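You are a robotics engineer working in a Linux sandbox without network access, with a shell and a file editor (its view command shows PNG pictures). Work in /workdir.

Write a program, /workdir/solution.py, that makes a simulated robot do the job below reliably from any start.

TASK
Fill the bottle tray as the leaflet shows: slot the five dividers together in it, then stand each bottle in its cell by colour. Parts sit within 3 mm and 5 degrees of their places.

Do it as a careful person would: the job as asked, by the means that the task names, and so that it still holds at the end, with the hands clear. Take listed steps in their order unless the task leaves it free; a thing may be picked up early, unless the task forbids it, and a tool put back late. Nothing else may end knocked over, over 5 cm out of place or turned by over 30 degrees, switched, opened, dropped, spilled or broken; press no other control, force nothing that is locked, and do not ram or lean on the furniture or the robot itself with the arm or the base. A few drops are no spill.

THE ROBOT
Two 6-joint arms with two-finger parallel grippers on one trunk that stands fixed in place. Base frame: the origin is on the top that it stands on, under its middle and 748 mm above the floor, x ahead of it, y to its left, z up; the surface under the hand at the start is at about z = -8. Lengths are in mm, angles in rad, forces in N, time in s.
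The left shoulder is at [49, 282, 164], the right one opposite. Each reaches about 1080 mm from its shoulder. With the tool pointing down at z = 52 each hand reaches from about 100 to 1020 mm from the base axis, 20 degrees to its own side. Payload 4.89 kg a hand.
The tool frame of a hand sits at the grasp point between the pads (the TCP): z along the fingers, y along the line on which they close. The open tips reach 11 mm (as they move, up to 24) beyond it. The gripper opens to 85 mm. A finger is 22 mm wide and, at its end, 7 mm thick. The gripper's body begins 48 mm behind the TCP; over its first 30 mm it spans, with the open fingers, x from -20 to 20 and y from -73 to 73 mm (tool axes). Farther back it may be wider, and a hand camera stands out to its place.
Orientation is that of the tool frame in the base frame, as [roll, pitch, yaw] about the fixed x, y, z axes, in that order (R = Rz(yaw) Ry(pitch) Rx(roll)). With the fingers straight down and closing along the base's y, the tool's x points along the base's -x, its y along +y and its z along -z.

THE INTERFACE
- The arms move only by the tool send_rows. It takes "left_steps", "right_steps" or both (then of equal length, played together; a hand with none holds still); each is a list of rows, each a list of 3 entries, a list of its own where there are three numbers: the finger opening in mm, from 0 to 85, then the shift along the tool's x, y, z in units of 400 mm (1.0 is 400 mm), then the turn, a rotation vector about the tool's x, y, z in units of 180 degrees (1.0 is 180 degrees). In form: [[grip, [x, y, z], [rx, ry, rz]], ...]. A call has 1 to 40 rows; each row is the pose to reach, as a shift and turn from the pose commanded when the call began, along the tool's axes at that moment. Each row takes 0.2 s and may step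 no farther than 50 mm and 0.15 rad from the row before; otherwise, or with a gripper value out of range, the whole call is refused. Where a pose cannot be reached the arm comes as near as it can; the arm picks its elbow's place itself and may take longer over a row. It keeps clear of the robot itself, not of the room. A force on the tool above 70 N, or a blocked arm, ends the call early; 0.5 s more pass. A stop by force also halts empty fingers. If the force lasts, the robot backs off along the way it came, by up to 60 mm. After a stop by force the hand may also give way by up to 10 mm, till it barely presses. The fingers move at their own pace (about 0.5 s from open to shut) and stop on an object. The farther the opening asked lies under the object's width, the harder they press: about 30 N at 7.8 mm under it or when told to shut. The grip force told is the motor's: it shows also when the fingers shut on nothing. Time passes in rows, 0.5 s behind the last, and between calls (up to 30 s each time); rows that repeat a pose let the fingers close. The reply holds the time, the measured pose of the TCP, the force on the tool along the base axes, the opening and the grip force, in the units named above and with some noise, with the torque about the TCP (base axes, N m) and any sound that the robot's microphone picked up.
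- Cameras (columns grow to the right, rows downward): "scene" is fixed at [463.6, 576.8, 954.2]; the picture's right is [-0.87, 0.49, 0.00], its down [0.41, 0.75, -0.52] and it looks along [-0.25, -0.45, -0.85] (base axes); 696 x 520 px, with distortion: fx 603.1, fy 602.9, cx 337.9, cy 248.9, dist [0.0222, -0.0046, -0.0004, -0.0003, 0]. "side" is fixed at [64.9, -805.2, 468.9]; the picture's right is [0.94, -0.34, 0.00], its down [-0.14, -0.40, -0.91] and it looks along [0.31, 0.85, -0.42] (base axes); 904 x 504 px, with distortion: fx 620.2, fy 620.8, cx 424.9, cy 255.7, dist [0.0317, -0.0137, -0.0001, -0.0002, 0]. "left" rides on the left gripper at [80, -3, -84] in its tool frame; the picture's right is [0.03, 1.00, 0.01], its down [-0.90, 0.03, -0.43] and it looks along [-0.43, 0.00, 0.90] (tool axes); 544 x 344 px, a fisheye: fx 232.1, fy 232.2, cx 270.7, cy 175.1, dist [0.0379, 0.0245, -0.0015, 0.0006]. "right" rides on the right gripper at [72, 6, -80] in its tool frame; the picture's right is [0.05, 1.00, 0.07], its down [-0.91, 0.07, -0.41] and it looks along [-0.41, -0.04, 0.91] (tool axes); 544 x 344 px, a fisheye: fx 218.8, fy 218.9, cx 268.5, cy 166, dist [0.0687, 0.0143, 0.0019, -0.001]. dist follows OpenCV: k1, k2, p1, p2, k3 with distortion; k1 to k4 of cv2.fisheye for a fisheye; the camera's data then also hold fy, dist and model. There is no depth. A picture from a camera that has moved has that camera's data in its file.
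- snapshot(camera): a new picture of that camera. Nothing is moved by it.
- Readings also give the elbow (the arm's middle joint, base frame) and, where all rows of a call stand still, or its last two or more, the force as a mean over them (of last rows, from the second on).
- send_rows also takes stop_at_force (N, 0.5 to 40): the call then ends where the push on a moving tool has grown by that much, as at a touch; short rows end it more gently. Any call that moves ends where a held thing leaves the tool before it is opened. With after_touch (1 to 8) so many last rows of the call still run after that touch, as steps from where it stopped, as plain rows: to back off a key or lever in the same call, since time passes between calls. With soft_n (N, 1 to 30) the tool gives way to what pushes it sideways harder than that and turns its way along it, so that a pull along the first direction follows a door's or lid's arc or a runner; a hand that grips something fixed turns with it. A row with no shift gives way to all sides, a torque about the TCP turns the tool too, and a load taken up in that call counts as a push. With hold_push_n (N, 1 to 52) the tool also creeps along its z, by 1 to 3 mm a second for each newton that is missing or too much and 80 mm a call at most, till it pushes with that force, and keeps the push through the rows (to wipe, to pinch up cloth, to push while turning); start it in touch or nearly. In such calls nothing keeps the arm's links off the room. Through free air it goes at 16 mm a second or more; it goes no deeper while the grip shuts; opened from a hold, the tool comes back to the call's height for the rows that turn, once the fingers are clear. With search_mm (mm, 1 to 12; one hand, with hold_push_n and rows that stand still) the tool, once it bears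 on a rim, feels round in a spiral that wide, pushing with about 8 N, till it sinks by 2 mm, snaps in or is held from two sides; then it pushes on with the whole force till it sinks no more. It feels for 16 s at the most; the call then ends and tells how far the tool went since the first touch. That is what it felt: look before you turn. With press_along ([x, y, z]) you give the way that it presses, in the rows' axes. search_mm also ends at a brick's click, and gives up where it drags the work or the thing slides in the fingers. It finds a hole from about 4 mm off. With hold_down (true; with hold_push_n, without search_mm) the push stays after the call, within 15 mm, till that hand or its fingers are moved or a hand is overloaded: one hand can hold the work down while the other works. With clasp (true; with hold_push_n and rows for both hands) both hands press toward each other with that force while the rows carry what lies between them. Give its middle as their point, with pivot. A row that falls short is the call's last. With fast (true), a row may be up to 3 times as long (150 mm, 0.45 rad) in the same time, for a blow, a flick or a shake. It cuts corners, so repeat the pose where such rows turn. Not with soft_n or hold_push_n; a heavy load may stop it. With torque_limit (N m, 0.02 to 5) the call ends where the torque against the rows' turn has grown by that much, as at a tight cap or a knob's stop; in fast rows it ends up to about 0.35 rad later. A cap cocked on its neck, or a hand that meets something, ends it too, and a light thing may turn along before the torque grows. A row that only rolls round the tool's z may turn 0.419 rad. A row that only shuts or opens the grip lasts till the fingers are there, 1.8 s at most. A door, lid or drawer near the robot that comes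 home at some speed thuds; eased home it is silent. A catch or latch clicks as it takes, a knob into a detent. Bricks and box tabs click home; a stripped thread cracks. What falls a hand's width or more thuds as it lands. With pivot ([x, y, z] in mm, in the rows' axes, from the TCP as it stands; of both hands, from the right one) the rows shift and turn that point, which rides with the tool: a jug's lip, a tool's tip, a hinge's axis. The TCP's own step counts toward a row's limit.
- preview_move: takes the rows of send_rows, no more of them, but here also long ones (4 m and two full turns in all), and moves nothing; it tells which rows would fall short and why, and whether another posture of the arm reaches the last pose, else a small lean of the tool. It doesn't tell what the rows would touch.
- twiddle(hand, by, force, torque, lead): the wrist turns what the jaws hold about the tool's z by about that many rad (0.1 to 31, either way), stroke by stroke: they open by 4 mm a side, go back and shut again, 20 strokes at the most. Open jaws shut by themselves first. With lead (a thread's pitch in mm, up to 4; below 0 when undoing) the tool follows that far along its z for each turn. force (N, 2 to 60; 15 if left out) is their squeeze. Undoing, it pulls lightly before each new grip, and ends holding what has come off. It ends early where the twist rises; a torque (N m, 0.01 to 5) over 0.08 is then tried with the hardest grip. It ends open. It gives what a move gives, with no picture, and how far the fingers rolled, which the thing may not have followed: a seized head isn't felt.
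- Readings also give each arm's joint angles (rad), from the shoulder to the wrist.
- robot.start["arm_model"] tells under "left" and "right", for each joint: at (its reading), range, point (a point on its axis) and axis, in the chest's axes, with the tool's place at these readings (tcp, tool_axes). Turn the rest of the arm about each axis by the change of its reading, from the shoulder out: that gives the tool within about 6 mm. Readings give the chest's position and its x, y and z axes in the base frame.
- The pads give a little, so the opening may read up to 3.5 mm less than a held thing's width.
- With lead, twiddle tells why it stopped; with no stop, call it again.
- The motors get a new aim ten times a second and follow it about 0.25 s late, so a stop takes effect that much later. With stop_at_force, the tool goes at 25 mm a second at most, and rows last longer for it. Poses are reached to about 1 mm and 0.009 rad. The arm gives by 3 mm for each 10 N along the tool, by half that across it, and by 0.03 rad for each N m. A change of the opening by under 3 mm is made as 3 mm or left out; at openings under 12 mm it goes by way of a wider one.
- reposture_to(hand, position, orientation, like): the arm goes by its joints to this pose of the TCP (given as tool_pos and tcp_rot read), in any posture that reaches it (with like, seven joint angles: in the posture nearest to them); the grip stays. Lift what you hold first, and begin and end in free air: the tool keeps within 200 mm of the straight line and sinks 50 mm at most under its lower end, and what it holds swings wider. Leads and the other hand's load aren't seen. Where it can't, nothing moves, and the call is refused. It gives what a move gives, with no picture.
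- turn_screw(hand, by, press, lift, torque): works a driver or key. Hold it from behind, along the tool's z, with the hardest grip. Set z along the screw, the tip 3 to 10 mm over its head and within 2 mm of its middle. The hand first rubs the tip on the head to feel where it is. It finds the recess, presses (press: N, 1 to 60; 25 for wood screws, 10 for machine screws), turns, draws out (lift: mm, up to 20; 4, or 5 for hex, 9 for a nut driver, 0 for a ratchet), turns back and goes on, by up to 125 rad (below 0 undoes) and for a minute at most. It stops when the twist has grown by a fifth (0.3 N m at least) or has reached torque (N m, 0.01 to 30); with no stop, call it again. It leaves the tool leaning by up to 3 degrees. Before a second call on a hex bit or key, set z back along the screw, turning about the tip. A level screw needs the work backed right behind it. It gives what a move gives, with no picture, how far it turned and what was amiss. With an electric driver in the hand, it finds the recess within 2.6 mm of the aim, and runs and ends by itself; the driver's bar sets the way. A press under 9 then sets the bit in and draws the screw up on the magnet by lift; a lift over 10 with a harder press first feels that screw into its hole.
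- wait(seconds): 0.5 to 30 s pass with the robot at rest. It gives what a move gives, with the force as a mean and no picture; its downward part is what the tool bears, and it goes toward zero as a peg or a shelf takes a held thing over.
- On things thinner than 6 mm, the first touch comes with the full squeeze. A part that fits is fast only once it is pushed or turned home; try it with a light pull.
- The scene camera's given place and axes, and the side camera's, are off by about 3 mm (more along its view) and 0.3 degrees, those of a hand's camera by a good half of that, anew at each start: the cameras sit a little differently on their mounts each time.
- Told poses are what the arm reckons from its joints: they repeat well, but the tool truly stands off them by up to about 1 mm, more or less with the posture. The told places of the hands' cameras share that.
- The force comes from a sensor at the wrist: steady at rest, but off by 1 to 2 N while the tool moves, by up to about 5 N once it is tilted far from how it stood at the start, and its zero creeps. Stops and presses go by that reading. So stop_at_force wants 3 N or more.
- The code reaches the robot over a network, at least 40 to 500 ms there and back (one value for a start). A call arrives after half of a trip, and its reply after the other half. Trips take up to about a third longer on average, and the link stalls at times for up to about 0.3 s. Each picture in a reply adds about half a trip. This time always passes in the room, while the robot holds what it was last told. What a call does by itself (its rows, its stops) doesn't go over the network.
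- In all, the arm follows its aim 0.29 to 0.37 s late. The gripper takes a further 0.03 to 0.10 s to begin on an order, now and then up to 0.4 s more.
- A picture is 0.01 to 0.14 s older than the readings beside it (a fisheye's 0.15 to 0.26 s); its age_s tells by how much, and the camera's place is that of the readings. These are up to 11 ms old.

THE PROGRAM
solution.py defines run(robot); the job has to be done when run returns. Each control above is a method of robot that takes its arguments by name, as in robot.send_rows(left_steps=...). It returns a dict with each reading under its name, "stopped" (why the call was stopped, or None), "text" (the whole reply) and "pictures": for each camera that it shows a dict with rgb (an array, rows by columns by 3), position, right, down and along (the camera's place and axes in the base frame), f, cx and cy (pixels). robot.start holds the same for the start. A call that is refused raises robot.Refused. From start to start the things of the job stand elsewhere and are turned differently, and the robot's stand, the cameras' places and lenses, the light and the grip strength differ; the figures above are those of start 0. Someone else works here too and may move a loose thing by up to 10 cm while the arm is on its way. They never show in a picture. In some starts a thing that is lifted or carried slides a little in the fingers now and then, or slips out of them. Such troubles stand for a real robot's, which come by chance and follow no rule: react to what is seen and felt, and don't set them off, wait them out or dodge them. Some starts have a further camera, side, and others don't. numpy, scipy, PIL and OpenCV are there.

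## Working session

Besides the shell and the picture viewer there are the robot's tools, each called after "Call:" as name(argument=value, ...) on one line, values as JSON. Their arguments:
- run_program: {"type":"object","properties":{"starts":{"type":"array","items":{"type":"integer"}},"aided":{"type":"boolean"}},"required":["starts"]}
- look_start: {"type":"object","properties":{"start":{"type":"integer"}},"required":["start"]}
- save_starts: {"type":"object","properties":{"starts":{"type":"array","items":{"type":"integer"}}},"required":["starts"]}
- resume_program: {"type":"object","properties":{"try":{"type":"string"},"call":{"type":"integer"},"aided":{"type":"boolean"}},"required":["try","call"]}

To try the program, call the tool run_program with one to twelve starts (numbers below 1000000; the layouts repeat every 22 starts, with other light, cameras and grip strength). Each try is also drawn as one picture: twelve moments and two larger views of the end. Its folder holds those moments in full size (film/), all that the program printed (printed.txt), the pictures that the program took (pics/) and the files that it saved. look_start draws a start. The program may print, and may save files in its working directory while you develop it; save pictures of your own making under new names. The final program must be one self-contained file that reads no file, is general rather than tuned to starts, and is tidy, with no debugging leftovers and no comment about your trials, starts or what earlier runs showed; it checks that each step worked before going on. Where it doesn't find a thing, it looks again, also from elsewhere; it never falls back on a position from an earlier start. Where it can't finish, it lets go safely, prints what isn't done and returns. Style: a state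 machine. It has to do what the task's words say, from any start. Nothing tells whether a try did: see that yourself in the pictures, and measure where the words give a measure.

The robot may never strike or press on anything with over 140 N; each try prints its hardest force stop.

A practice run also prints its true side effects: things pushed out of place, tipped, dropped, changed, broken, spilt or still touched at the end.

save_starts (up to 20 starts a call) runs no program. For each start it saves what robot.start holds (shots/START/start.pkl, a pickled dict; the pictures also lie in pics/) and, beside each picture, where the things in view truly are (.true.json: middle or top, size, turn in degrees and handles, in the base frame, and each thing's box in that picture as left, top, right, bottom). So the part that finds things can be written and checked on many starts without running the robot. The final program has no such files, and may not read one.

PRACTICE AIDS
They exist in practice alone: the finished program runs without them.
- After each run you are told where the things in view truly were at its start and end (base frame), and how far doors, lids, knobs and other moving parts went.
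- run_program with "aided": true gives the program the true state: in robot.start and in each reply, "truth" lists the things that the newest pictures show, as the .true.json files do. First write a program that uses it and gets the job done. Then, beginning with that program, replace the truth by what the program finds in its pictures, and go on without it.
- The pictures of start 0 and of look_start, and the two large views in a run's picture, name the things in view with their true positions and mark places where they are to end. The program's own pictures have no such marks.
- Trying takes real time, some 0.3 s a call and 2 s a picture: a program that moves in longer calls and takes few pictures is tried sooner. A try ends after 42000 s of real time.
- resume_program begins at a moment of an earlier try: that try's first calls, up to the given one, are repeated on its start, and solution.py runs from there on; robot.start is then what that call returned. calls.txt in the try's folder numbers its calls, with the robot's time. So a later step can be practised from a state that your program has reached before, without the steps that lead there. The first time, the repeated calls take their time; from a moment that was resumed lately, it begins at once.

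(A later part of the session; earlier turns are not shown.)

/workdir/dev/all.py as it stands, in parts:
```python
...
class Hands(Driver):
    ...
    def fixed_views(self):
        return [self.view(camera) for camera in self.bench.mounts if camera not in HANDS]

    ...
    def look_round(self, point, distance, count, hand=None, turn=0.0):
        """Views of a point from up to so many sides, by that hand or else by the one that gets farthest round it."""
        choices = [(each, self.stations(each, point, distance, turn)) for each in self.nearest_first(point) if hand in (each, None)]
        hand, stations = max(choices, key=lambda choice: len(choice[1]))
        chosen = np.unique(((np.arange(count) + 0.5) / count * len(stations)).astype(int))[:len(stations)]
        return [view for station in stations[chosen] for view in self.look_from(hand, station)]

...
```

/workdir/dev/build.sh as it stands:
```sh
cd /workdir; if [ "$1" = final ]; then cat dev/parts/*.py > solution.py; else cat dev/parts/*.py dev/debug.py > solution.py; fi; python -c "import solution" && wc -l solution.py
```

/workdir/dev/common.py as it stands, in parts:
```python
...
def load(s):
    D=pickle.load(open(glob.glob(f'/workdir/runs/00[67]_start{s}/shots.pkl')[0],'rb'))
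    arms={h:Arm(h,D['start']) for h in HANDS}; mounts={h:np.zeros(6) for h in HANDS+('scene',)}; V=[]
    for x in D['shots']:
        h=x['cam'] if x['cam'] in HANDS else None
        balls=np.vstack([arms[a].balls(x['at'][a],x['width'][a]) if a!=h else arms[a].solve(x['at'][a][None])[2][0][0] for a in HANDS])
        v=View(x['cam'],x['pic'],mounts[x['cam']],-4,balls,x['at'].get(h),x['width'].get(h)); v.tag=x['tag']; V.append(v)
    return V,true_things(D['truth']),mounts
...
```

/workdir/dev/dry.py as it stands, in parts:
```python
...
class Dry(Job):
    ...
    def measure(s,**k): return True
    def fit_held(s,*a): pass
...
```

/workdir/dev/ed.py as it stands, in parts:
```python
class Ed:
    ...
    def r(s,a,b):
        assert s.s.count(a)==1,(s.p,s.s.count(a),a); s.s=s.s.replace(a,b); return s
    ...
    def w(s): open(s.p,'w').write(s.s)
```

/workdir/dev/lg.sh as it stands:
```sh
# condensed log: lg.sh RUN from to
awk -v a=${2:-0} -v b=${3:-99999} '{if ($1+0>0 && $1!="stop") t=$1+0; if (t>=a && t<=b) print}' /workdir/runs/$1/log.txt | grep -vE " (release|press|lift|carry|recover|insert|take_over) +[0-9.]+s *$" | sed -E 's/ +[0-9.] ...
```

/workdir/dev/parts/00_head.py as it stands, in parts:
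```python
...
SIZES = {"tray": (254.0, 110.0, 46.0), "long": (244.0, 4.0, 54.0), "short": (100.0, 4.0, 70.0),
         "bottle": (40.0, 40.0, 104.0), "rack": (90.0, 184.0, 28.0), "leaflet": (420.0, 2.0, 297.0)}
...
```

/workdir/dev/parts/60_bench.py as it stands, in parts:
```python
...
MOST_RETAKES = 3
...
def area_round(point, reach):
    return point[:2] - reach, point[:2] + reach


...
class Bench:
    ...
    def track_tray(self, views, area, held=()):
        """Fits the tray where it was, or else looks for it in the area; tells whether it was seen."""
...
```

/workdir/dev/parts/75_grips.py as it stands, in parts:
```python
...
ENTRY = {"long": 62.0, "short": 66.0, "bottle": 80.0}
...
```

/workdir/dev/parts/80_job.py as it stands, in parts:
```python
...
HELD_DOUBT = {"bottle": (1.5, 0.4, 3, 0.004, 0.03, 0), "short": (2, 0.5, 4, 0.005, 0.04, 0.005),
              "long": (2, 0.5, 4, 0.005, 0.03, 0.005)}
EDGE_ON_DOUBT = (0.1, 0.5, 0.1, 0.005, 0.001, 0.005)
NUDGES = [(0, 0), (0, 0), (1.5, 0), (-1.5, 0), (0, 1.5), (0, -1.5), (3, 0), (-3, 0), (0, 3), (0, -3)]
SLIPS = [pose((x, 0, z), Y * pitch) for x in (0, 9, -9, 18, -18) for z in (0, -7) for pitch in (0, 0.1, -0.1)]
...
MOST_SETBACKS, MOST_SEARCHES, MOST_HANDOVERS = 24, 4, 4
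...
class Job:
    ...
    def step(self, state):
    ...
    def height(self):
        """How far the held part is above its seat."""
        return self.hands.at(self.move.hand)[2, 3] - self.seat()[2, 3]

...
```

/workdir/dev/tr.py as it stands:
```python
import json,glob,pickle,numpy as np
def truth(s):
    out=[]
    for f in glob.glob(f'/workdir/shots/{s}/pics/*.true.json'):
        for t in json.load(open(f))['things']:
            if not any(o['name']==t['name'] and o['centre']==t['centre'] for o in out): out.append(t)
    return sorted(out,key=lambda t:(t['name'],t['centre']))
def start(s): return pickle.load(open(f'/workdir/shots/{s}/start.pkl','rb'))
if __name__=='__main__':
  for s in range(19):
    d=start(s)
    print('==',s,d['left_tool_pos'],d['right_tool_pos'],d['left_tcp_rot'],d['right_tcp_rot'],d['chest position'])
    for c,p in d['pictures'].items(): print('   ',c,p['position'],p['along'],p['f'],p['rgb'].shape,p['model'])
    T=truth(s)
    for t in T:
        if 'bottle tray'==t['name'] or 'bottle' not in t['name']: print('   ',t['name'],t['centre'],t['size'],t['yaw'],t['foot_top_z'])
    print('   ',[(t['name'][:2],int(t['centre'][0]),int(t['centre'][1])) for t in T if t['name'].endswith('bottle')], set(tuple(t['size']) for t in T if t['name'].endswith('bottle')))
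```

```bash
cd /workdir/runs; ls -d 0*; for d in 00[89]_* 01[0-8]_*; do [ -f $d/log.txt ] && awk -v d=$d '/ stop /{last=$0} / insert /{n++; split(last,a,"short "); if (a[2]+0>14) {f++; s=s" "$1":"a[2]+0}} END{print d, n, "inserts, failed:", f, s}' $d/log.txt; done | cut -c1-200
```

```text
003_start8
004_start0
005_start13
006_start1
006_start2
007_start10
007_start11
007_start16
007_start18
007_start21
007_start3
007_start4
007_start41
007_start5
007_start6
007_start7
007_start9
008_start1
008_start3
008_start5
009_start1
010_start0
010_start1
010_start2
010_start3
010_start4
010_start5
011_start25
011_start27
011_start28
011_start29
011_start30
011_start32
011_start33
011_start34
011_start35
011_start36
012_start44
012_start45
012_start47
012_start50
012_start55
012_start59
012_start61
012_start64
013_start25
013_start33
013_start45
013_start47
013_start55
013_start61
014_start100
014_start103
014_start105
014_start108
015_start31
016_start55
017_start31
017_start33
017_start47
017_start9
018_start31
018_start33
018_start47
018_start53
018_start75
008_start1 5 inserts, failed: 1  265:47
008_start3 1 inserts, failed:  
008_start5 10 inserts, failed: 10  120:28.4 131:20.8 142:17.6 154:18.5 165:18.1 177:19.2 188:14.8 203:37 214:32.4 224:30.8
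010_start0 17 inserts, failed: 2  251:41.9 298:44.5
010_start1 15 inserts, failed:  
010_start2 17 inserts, failed: 2  216:25.6 235:27.1
010_start3 1 inserts, failed:  
010_start4 17 inserts, failed: 2  142:22.9 160:22.6
010_start5 12 inserts, failed: 10  221:47.7 240:49.8 260:49.4 275:46.8 290:37 309:32.6 328:35.5 348:35.9 367:41.5 395:50.9
011_start25 14 inserts, failed:  
011_start27  inserts, failed:  
011_start28 15 inserts, failed:  
011_start29 15 inserts, failed:  
011_start30 16 inserts, failed: 1  162:43.5
011_start32 15 inserts, failed:  
011_start33 3 inserts, failed:  
011_start34 15 inserts, failed:  
011_start35 15 inserts, failed:  
011_start36 16 inserts, failed: 1  198:41.5
012_start44 13 inserts, failed:  
012_start45 11 inserts, failed: 10  802:71.2 808:70.6 814:70.7 822:71.5 829:71.2 835:70.4 841:70.4 849:72.7 857:72.4 864:71
012_start47 1 inserts, failed:  
012_start50 10 inserts, failed:  
012_start55 3 inserts, failed:  
012_start59 11 inserts, failed: 10  223:57.8 232:58.9 240:58.9 248:59.2 255:60.3 265:58.8 272:59.4 281:59.1 289:59.9 297:57.7
012_start61 4 inserts, failed:  
012_start64 13 inserts, failed:  
013_start25 15 inserts, failed:  
013_start33 4 inserts, failed:  
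013_start45 16 inserts, failed:  
013_start47 16 inserts, failed: 1  409:42.4
013_start55 15 inserts, failed:  
013_start61 17 inserts, failed:  
017_start31 13 inserts, failed: 10  290:39.2 296:37.6 301:38 307:38.3 312:36.9 318:36.1 323:36.8 330:35.6 337:35.5 341:35.2
017_start33 5 inserts, failed:  
017_start47 3 inserts, failed:  
017_start9 19 inserts, failed: 2  323:40.9 331:40.9
018_start31 41 inserts, failed: 40  149:43.9 154:43.2 160:43.3 170:38.8 182:33.2 189:33.6 200:34.1 205:33.5 216:32.3 223:34.5 303:66.5 317:64.4 506:69.3 521:72 535:53 543:53.2 549:52.9 557:53.7 565:52
018_start33 5 inserts, failed:  
018_start47 5 inserts, failed:  
018_start53 6 inserts, failed: 1  215:42.1
018_start75 10 inserts, failed: 5  391:46 400:41.1 417:41.1 434:41 452:40.9
```

```bash
cd /workdir/runs; for d in 00[89]_* 01[0-8]_*; do [ -f $d/log.txt ] && awk -v d=$d '/ grasp /{tg=$1} /stop .*the held t/ && !/INJECTED/{pend=1; line=$0; next} pend && $1+0>0 {print d, "slip-out in", $3, "dt", $1-tg, substr(line,12,40); pend=0}' $d/log.txt; done | cut -c1-200
```

```text
011_start33 slip-out in grasp dt 0 left [224.7 245.4 141.1] F [0.5 0.6 0. ]
011_start33 slip-out in carry dt 2 left [234.1 179.7 191.1] F [ 0.5  0.9 -0
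013_start47 slip-out in carry dt 9 left [275.4 148.1 192.2] F [ 0.9 -0.4  0
017_start47 slip-out in lift dt 2 left [252.8 257.8 133.3] F [ 0.2 -0.2  0
018_start75 slip-out in lift dt 3 left [ 299.  1355.2  128.1] F [ 0.5 -0.5
```

```bash
cd /workdir/dev; sh lg.sh 011_start30 135 185; echo; sh lg.sh 011_start36 170 220; echo; sh lg.sh 013_start47 385 430; echo; sh lg.sh 018_start53 190 245; echo; sh lg.sh 017_start9 300 350
```

```text
 141 23 grasp 
 157 23 align err[-0.6 0.3 -0.6] tilt 0.3/0 0.78/0.70/138 d[ 0.1 -0.3 -0.1 0.1 0.3 -0. ] n6 W 
 stop left [155.5 106.6 105.2] F [-0.1 -0.3 -1.1] w 3.9 the force [] short 43.5
 167 27 align err[ 0.5 0.4 -0.7] tilt 1.4/1 0.88/0.95/130 d[ 0.5 0.1 -0.6 0. 1. 0. ] n3 W 
 stop left [156.2 106.3 69.2] F [-0.1 -1.2 -0.8] w 3.9 the force [] short 6.8
 stop left [152.5 86.8 91.3] F [ 0.7 -0.5 1.6] w 0.0 the force [] short 11.2
 184 29 check off [ 0.2 -0.3] 1.00/0.99/54 true err[ 0. 0.2 -0.9] tilt 0.0/0
 184 30 choose short at [350.8 376.6 36.3] by left grip 0 cost 2.8 

 177 28 grasp 
 193 28 align err[ 0.6 -0.3 0.1] tilt 0.4/0 0.80/0.54/136 d[-0.1 -0.1 -0.1 0.2 -0.2 -0.1] n35 W 
 stop left [199.9 74.5 104.3] F [ 0.1 0.9 -1.1] w 4.1 the force [] short 41.5
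 201 32 align err[0.6 0.2 1.7] tilt 1.3/2 0.87/0.55/127 d[-0. 0.1 1.1 -0.1 0.8 0.3] n3 W 
 stop left [199.8 74.2 68.7] F [0.7 0.3 0. ] w 4.1 the force [] short 8.3
 stop left [193.7 57.3 93.3] F [-0.1 -0.2 1.1] w 0.0 the force [] short 10.5
 215 34 check off [ 0.9 -0.4] 1.00/0.99/54 true err[ 0.4 -0.2 -0.2] tilt 0.0/0
 215 35 choose short at [380.6 447.8 36.7] by left grip 0 cost 2.9 

 386 56 grasp 
 401 56 align err[-0.2 0.4 -1.4] tilt 0.3/0 0.86/0.87/139 d[ 0.3 0. -0.3 -0.3 0.3 -0. ] n6 W 
 stop right [206.6 -38.6 108.1] F [-0.2 0.4 0.4] w 4.0 the forc [] short 42.4
 409 60 align err[-0.1 0.2 -1.8] tilt 0.9/1 0.90/0.92/132 d[-0.2 0.1 -0.4 -0.1 0.6 0.1] n3 W 
 stop right [207.1 -38.2 71.8] F [-0.1 0.1 0. ] w 4.0 the forc [] short 5.8
 stop right [201.4 -22.2 95.5] F [-0.3 -0.7 2.3] w 0.0 the forc [] short 11.9
 429 62 check off [-0.2 0.5] 1.00/0.99/73 true err[-0.5 -0.6 -1.5] tilt 0.0/0
 429 63 choose short at [303.1 206.6 38.1] by left w4 p[20. 58.] dir[ 0. -0. -1.] cost 3.2 

 194 39 grasp 
 204 39 show err[ 1.9 -1.4 -2.8] tilt 0.3/2 0.91/1.00/123 d[-0.1 -0.1 -2. 0. 0.4 -0. ]
 206 41 align err[ 1.3 -1.4 -2.8] tilt 0.6/1 0.88/0.99/122 d[ 0. 0.1 0. 0. -0. -0. ] n6 - 
 stop left [ 361.9 1109.2 103.9] F [ 0.2 0.6 -1.4] w 3.9 the force [] short 42.1
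 215 45 show 
 215 45 align err[ 1.8 -1.1 -2.7] tilt 0.6/2 0.87/0.98/111 d[ 0. -0.1 -0. 0. 0. -0. ] n3 - 
 stop left [ 360.7 1111.4 70.1] F [0.4 0.1 1.3] w 3.9 the force [] short 7.9
 stop left [ 353. 1122.9 95. ] F [-0.9 -0.6 2.9] w 0.0 the force [] short 13.0
 234 47 check off [0.3 0.9] 0.98/0.99/54 true err[ 0.6 -0.5 -2.9] tilt 0.0/1
 234 48 choose short at [ 320.7 1314.1 35.1] by left w4 p[20. 58.] dir[ 0.7 -0. -0.7] cost 26.8 
 239 48 approach err[ 2.3 -2.3 -2.9] tilt 0.0/5 1.00/0.98/41 d[ 1.6 -0.5 -0. -0. 0. 0.1]

 304 46 grasp 
 stop left [ 250.5 1408. 146.2] F [-0.4 -0.6 0.1] w 4.0 [] short 0.1
 314 46 align err[ 1.6 -2.4 -5.6] tilt 0.5/0 0.97/0.99/72 d[ 0.4 0.1 -1. -0. -0.1 0. ] n6 - 
 stop left [ 227.6 1042.5 104.5] F [-0.9 -0.3 -0.7] w 4.0 the force [] short 40.9
 323 50 align err[ 2. -2.5 -5.2] tilt 0.4/1 0.95/0.98/61 d[-0. 0.1 -0.1 -0. 0.1 0. ] n3 - 
 stop left [ 248. 1028.7 94.4] F [-1.1 -0.2 0.4] w 0.0 the force [] short 12.5
 343 52 check off [-0.1 -1.2] 1.00/0.99/74 true err[ 1.1 -0.9 -2.8] tilt 0.0/1
 343 53 choose blue bottle at [160.8 676.5 43.1] by left w24 p[ 0. 96.] dir[ 0. -0. -1.] cost 0.1 
 348 53 approach err[ 0.3 0.6 -3.9] tilt 0.0/0 0.78/0.81/74 d[-0.5 0.1 0. -0. -0. 0. ]
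```

```bash
cd /workdir/dev; cat ed.py; python - <<'E'
from ed import Ed
e=Ed('parts/60_bench.py')
e.r('''    def vacate(self):
        self.part, self.retakes = None, self.retakes + 1
''','''    @property
    def given_up(self):
        return self.retakes > MOST_RETAKES

    def vacate(self):
        """Takes the part as not in place, so that it is put anew; after too many tries it is left as it is."""
        self.retakes += 1
        if not self.given_up:
            self.part = None
''')
e.r('''        square = part.kind == "bottle" or abs(off[1, 0]) < 0.1
        return square and part.tilt < 0.25 and np.hypot(*off[:2, 3]) < 6 and off[2, 3] < 40
''','''        if part.kind == "short":
            return abs(off[1, 0]) < 0.1 and part.tilt < 0.5 and np.hypot(off[0, 3] / 2, off[1, 3]) < 6 and off[2, 3] < SLOT_GRIP
        square = part.kind == "bottle" or abs(off[1, 0]) < 0.1
        return square and part.tilt < 0.25 and np.hypot(*off[:2, 3]) < 6 and off[2, 3] < 40
''')
e.r('''place.part and place.retakes < MOST_RETAKES]''','''place.part and not place.given_up]''')
e.r('''self.loose += [part] * bool(astray)''','''self.loose += [part] * bool(astray and not place.part)''')
e.w()
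Ed('parts/00_head.py').r('SLOT_DEPTH = 28.0\n','SLOT_DEPTH = 28.0\nSLOT_GRIP = 48.0\n').w()
e=Ed('parts/75_grips.py')
e.r('''        self.giver, self.tries, self.watched, self.entry = None, 0, False, ENTRY[part.kind]
''','''        self.giver, self.watched, self.entry = None, False, ENTRY[part.kind]
        self.tries = self.setbacks = 0
''').w()
e=Ed('parts/80_job.py')
e.r('''MOST_SETBACKS, MOST_SEARCHES, MOST_HANDOVERS = 24, 4, 4
''','''MOST_STEPS, MOST_SETBACKS, MOST_SEARCHES, MOST_REPEATS = 1200, 24, 4, 4
''')
e.r('''        self.searches = self.setbacks = self.handovers = 0
''','''        self.steps = self.searches = self.setbacks = self.handovers = 0
''')
e.r('''    def step(self, state):
        try:
''','''    def step(self, state):
        self.steps += 1
        if self.steps == MOST_STEPS:
            return self.give_up
        try:
''')
e.r('''            return self.release if move.engaged else self.carry
        if not hands.load[move.hand]:
''','''            move.setbacks += 1
            return self.release if move.engaged else self.review if move.setbacks <= MOST_REPEATS else self.put_down
        if move.place.part:
            move.place.vacate()
        if not hands.load[move.hand]:
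''')
e.r('''    # ---- taking a part
''','''    def review(self):
        """With a part for the tray still in hand, looks from elsewhere where the tray is."""
        bench, hands, move = self.bench, self.hands, self.move
        if move.end_spin is not None:
            views = hands.look_round(bench.tray.top, 300, 2, turn=move.setbacks) + hands.fixed_views()
            bench.track_tray(views, area_round(bench.tray.middle, 300))
        return self.carry

    # ---- taking a part
''')
e.r('''self.handovers > MOST_HANDOVERS + self.setbacks''','''self.handovers > 2 * MOST_REPEATS''')
e.r('''    def fit_held(self, move, views, doubt):
''','''    def fit_held(self, move, views, doubt, slips=SLIPS):
''')
e.r('''        for slip in SLIPS:
''','''        for slip in slips:
''')
e.r('''        self.fit_held(move, views, HELD_DOUBT[part.kind] if face_on else EDGE_ON_DOUBT)
''','''        if face_on:
            self.fit_held(move, views, HELD_DOUBT[part.kind])
        else:
            self.fit_held(move, views, EDGE_ON_DOUBT, SLIPS[:1])
''')
e.r('''        for _ in range(4):
            self.measure(''','''        for _ in range(1 if self.move.engaged else 4):
            self.measure(''')
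e.r('''        if move.tries + 1 == len(NUDGES):
''','''        if move.tries + 1 >= (MOST_REPEATS if move.engaged else len(NUDGES)):
''')
e.r('''self.height() < SIZES["long"][2] - 5''','''self.height() < SLOT_GRIP''')
e.r('''for place in bench.places if not place.part] +''','''for place in bench.places if not place.part or place.given_up] +''')
e.w()
E
cat dry.py
```

```text
class Ed:
    def __init__(s,p): s.p='/workdir/dev/'+p; s.s=open(s.p).read()
    def r(s,a,b):
        assert s.s.count(a)==1,(s.p,s.s.count(a),a); s.s=s.s.replace(a,b); return s
    def cut(s,a,b,new):
        i=s.s.index(a); j=s.s.index(b,i+1) if b else len(s.s); s.s=s.s[:i]+new+s.s[j:]; return s
    def w(s): open(s.p,'w').write(s.s)
from common import *
import tr
LEAF=pickle.load(open('leaf.pkl','rb'))
class Fake:
    class Refused(Exception): pass
    def __init__(s,st):
        s.start=tr.start(st); s.r={k:v for k,v in s.start.items() if k!='pictures'}; s.rows=0; s.width=None
    def preview_move(s,**k): return dict(text='')
    def send_rows(s,**k):
        for h in HANDS:
            if h+'_steps' in k:
                g,sh,tu=k[h+'_steps'][-1]; T=pose(s.r[h+'_tool_pos']); T[:3,:3]=Rotation.from_euler('xyz',s.r[h+'_tcp_rot']).as_matrix()
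                T=T@pose(np.array(sh)*400,np.array(tu)*np.pi); s.r[h+'_tool_pos']=T[:3,3].tolist(); s.r[h+'_tcp_rot']=Rotation.from_matrix(T[:3,:3]).as_euler('xyz').tolist()
                s.r[h+'_grip_width']=s.width(h,g); s.r['time_s']+=0.2*len(k[h+'_steps'])+0.7
        return dict(s.r,stopped=None,text='')
class Dry(Job):
    def __init__(s,st):
        f=Fake(st); super().__init__(f); f.width=lambda h,g: max([g]+[m.grip.width for m in (s.move,s.move and s.move.giver) if m and m.hand==h]); s.st=st
        s.hands.view=lambda c:None; s.bench.update=lambda *a,**k:None; s.bench.calibrate=lambda *a:None; s.bench.track_tray=lambda *a:True; s.bench.read_leaflet=lambda *a:None
    def survey(s):
        b=s.bench; T=true_things(tr.truth(s.st)); tray=[t for t in T if t.kind=='tray'][0]; b.table=tray.at[2,3]; b.put_tray(tray.at); b.loose=[t for t in T if t is not tray]; b.place_rack()
        L=LEAF.get(s.st); b.leaflet=Thing('leaflet',L if L is not None else pose((565,tray.at[1,3],b.table+10),-Z*np.pi/2)@pose(turn=-X*LEAFLET_LEAN))
        b.places+=[Place('bottle',pose((x,y,TRAY_FLOOR)),c) for (y,x),c in zip(itertools.product(CELL_ROWS,CELL_COLUMNS),COLOURS*2)]
        b.complete=lambda:True
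        for h,sd in zip(HANDS,(1,-1)):
            x,y,yaw=MIDDLE_STATIONS[-1]; s.hands.follow(h,[tool_down((x,sd*y,SAFE_HEIGHT),sd*yaw)])
        s.focus=b.tray.middle
        return s.calibrate
    def measure(s,**k): return True
    def fit_held(s,*a): pass
    def check(s): s.hands.move(s.move.hand,[raised(s.hands.aim[s.move.hand],30)]); s.hands.grip(s.move.hand,85.); return s.choose
    def press(s): return s.check
    def inspect(s): return s.finish
    def search(s): s.searches+=1; return s.choose if s.searches<4 else s.finish
def dry(st,verbose=True):
    j=Dry(st); state=j.survey; out=[]; t0=time.time(); worst=0
    while state:
        n=state.__name__; t1=time.time(); state=j.step(state); worst=max(worst,time.time()-t1); m=j.move
        if n=='drag': out.append('DRAG')
        if n=='carry' and m: out.append('%s%s%s%s'%(m.part.kind[0] if m.part.kind!='long' else 'G',m.hand[0].upper(),('%d'%m.grip.cost) if m.grip.cost else '',('' if m.watched else '-')+('k%.2f'%(m.grip.slack/22) if m.grip.slack else '')))
        if n=='recover': out.append('!!')
    print(st,' '.join(out),'t=%d cpu %.0f worst %.1f'%(j.hands.reading['time_s'],time.time()-t0,worst),flush=True); return j
if __name__=='__main__':
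    for st in map(int,sys.argv[1:]) if sys.argv[1:] else list(range(19))+[41,20,21]: dry(st)
```

```bash
cd /workdir/dev; sed -i 's/^INJECT = .*/INJECT = [dict(long=1.0, rows=(5, 18), until=1)]/' debug.py; sh build.sh; (python dry.py 0 1 2 3 4 5 6 7 8 9 10 > d1.txt 2>&1 &) ; python dry.py 11 12 13 14 15 16 17 18 41 20 21 > d2.txt 2>&1; sleep 5; cat d1.txt d2.txt
```

```text
2308 solution.py
The tray is filled.
0 GR sL6 sR sL sL bR11 bR bR bR bR bR bL bR bR bR t=489 cpu 5 worst 0.7
The tray is filled.
1 GL sL sL sL sL bR6 bR bR bR bR bR bR bR bR- bR t=536 cpu 10 worst 3.6
The tray is filled.
2 GL sL sL sL sL bR11 bR6 bR bR bR bR bR bR bR bL t=486 cpu 13 worst 5.2
The tray is filled.
3 GL sR sL sL sL bR6 bR bR bR bR bR bR bR bR bL t=483 cpu 4 worst 0.3
The tray is filled.
4 GL sL sL sL sL bR6 bR bR bR bR bR bL bR bR bL t=542 cpu 5 worst 0.7
The tray is filled.
5 GL sL18 sL11 sL sL bR6 bR bR bR bR bR bR bR bR bR t=506 cpu 6 worst 1.2
The tray is filled.
6 GL sL sL sL sL bR16 bR bR bR bR bR bR bR bR bR t=501 cpu 6 worst 0.7
The tray is filled.
7 GL sL sL sL sL bR11 bR bR bR bR bR bR bR bR bR t=516 cpu 6 worst 0.8
The tray is filled.
8 GL sL sL sL sL bR11 bR bR bR bR bR bR bR bR bL t=508 cpu 5 worst 0.7
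The tray is filled.
9 GL18-k0.13 sL6- sL11-k0.07 sL11-k0.29 sL6-k0.52 bL- bL- bL- bL- bL- bL- bL- bL- bL- bL- t=419 cpu 6 worst 0.7
The tray is filled.
10 GL sL sL sL sL bR bR bR bR bL bR bR bR bR bR t=523 cpu 6 worst 0.8
The tray is filled.
11 GL sR sL sL sL bR6 bR bR bR bR bR bR bR bL bR t=490 cpu 5 worst 0.3
Not in place: yellow bottle
12 GL sL sL sL sL bR bR bR bR bR bR bR bR bR t=476 cpu 8 worst 1.0
The tray is filled.
13 GL sL sL sL sL bL bR11 bR bR bR bR bR bR bR bR t=479 cpu 6 worst 0.9
The tray is filled.
14 GL sL sL sL sL bR bR bR bR bR bR bR bR bR bR t=512 cpu 6 worst 0.8
The tray is filled.
15 GL sL sL sL sL bR bR bR bR bR bR bR bR bR bR t=502 cpu 5 worst 0.8
The tray is filled.
16 GL sL sL6 sL sL bR6 bR bR- bR bR bR bR bR bR bR t=568 cpu 20 worst 3.5
The tray is filled.
17 GL sL sL sL sL bR6 bR bR bR bR bR bR bR bR bR t=487 cpu 5 worst 0.7
The tray is filled.
18 GL sR sR sL sL bR bR bR bR bR bR bR bR bR bR t=488 cpu 6 worst 0.8
The tray is filled.
41 GR sL11 sR sL sL bR bR bR bR bR bR bR bR bR- bL t=504 cpu 10 worst 2.9
The tray is filled.
20 GL sL6 sL sL sL bR6 bR6 bR bR bR bR bR bR bR bR t=478 cpu 4 worst 0.3
The tray is filled.
21 GL sL sL sL sL bR6 bR bR bR bR bR bR bR bR bR t=486 cpu 6 worst 0.9
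```

```bash
cd /workdir/dev; python -c "
import tr
print([(t['name'],t['centre']) for t in tr.truth(12) if 'bottle' in t['name']])"
```

```text
[('bottle tray', [256.0, 85.0, 19.0]), ('floor polish bottle', [404.0, -198.0, 48.0]), ('floor polish bottle', [462.0, -236.0, 48.0]), ('lemon oil bottle', [490.0, -101.0, 48.0]), ('pine wash bottle', [404.0, -132.0, 48.0]), ('pine wash bottle', [446.0, -28.0, 48.0]), ('rinse aid bottle', [253.0, -108.0, 48.0]), ('rinse aid bottle', [276.0, -288.0, 48.0]), ('silver dip bottle', [122.0, -51.0, 48.0]), ('silver dip bottle', [325.0, -209.0, 48.0])]
```

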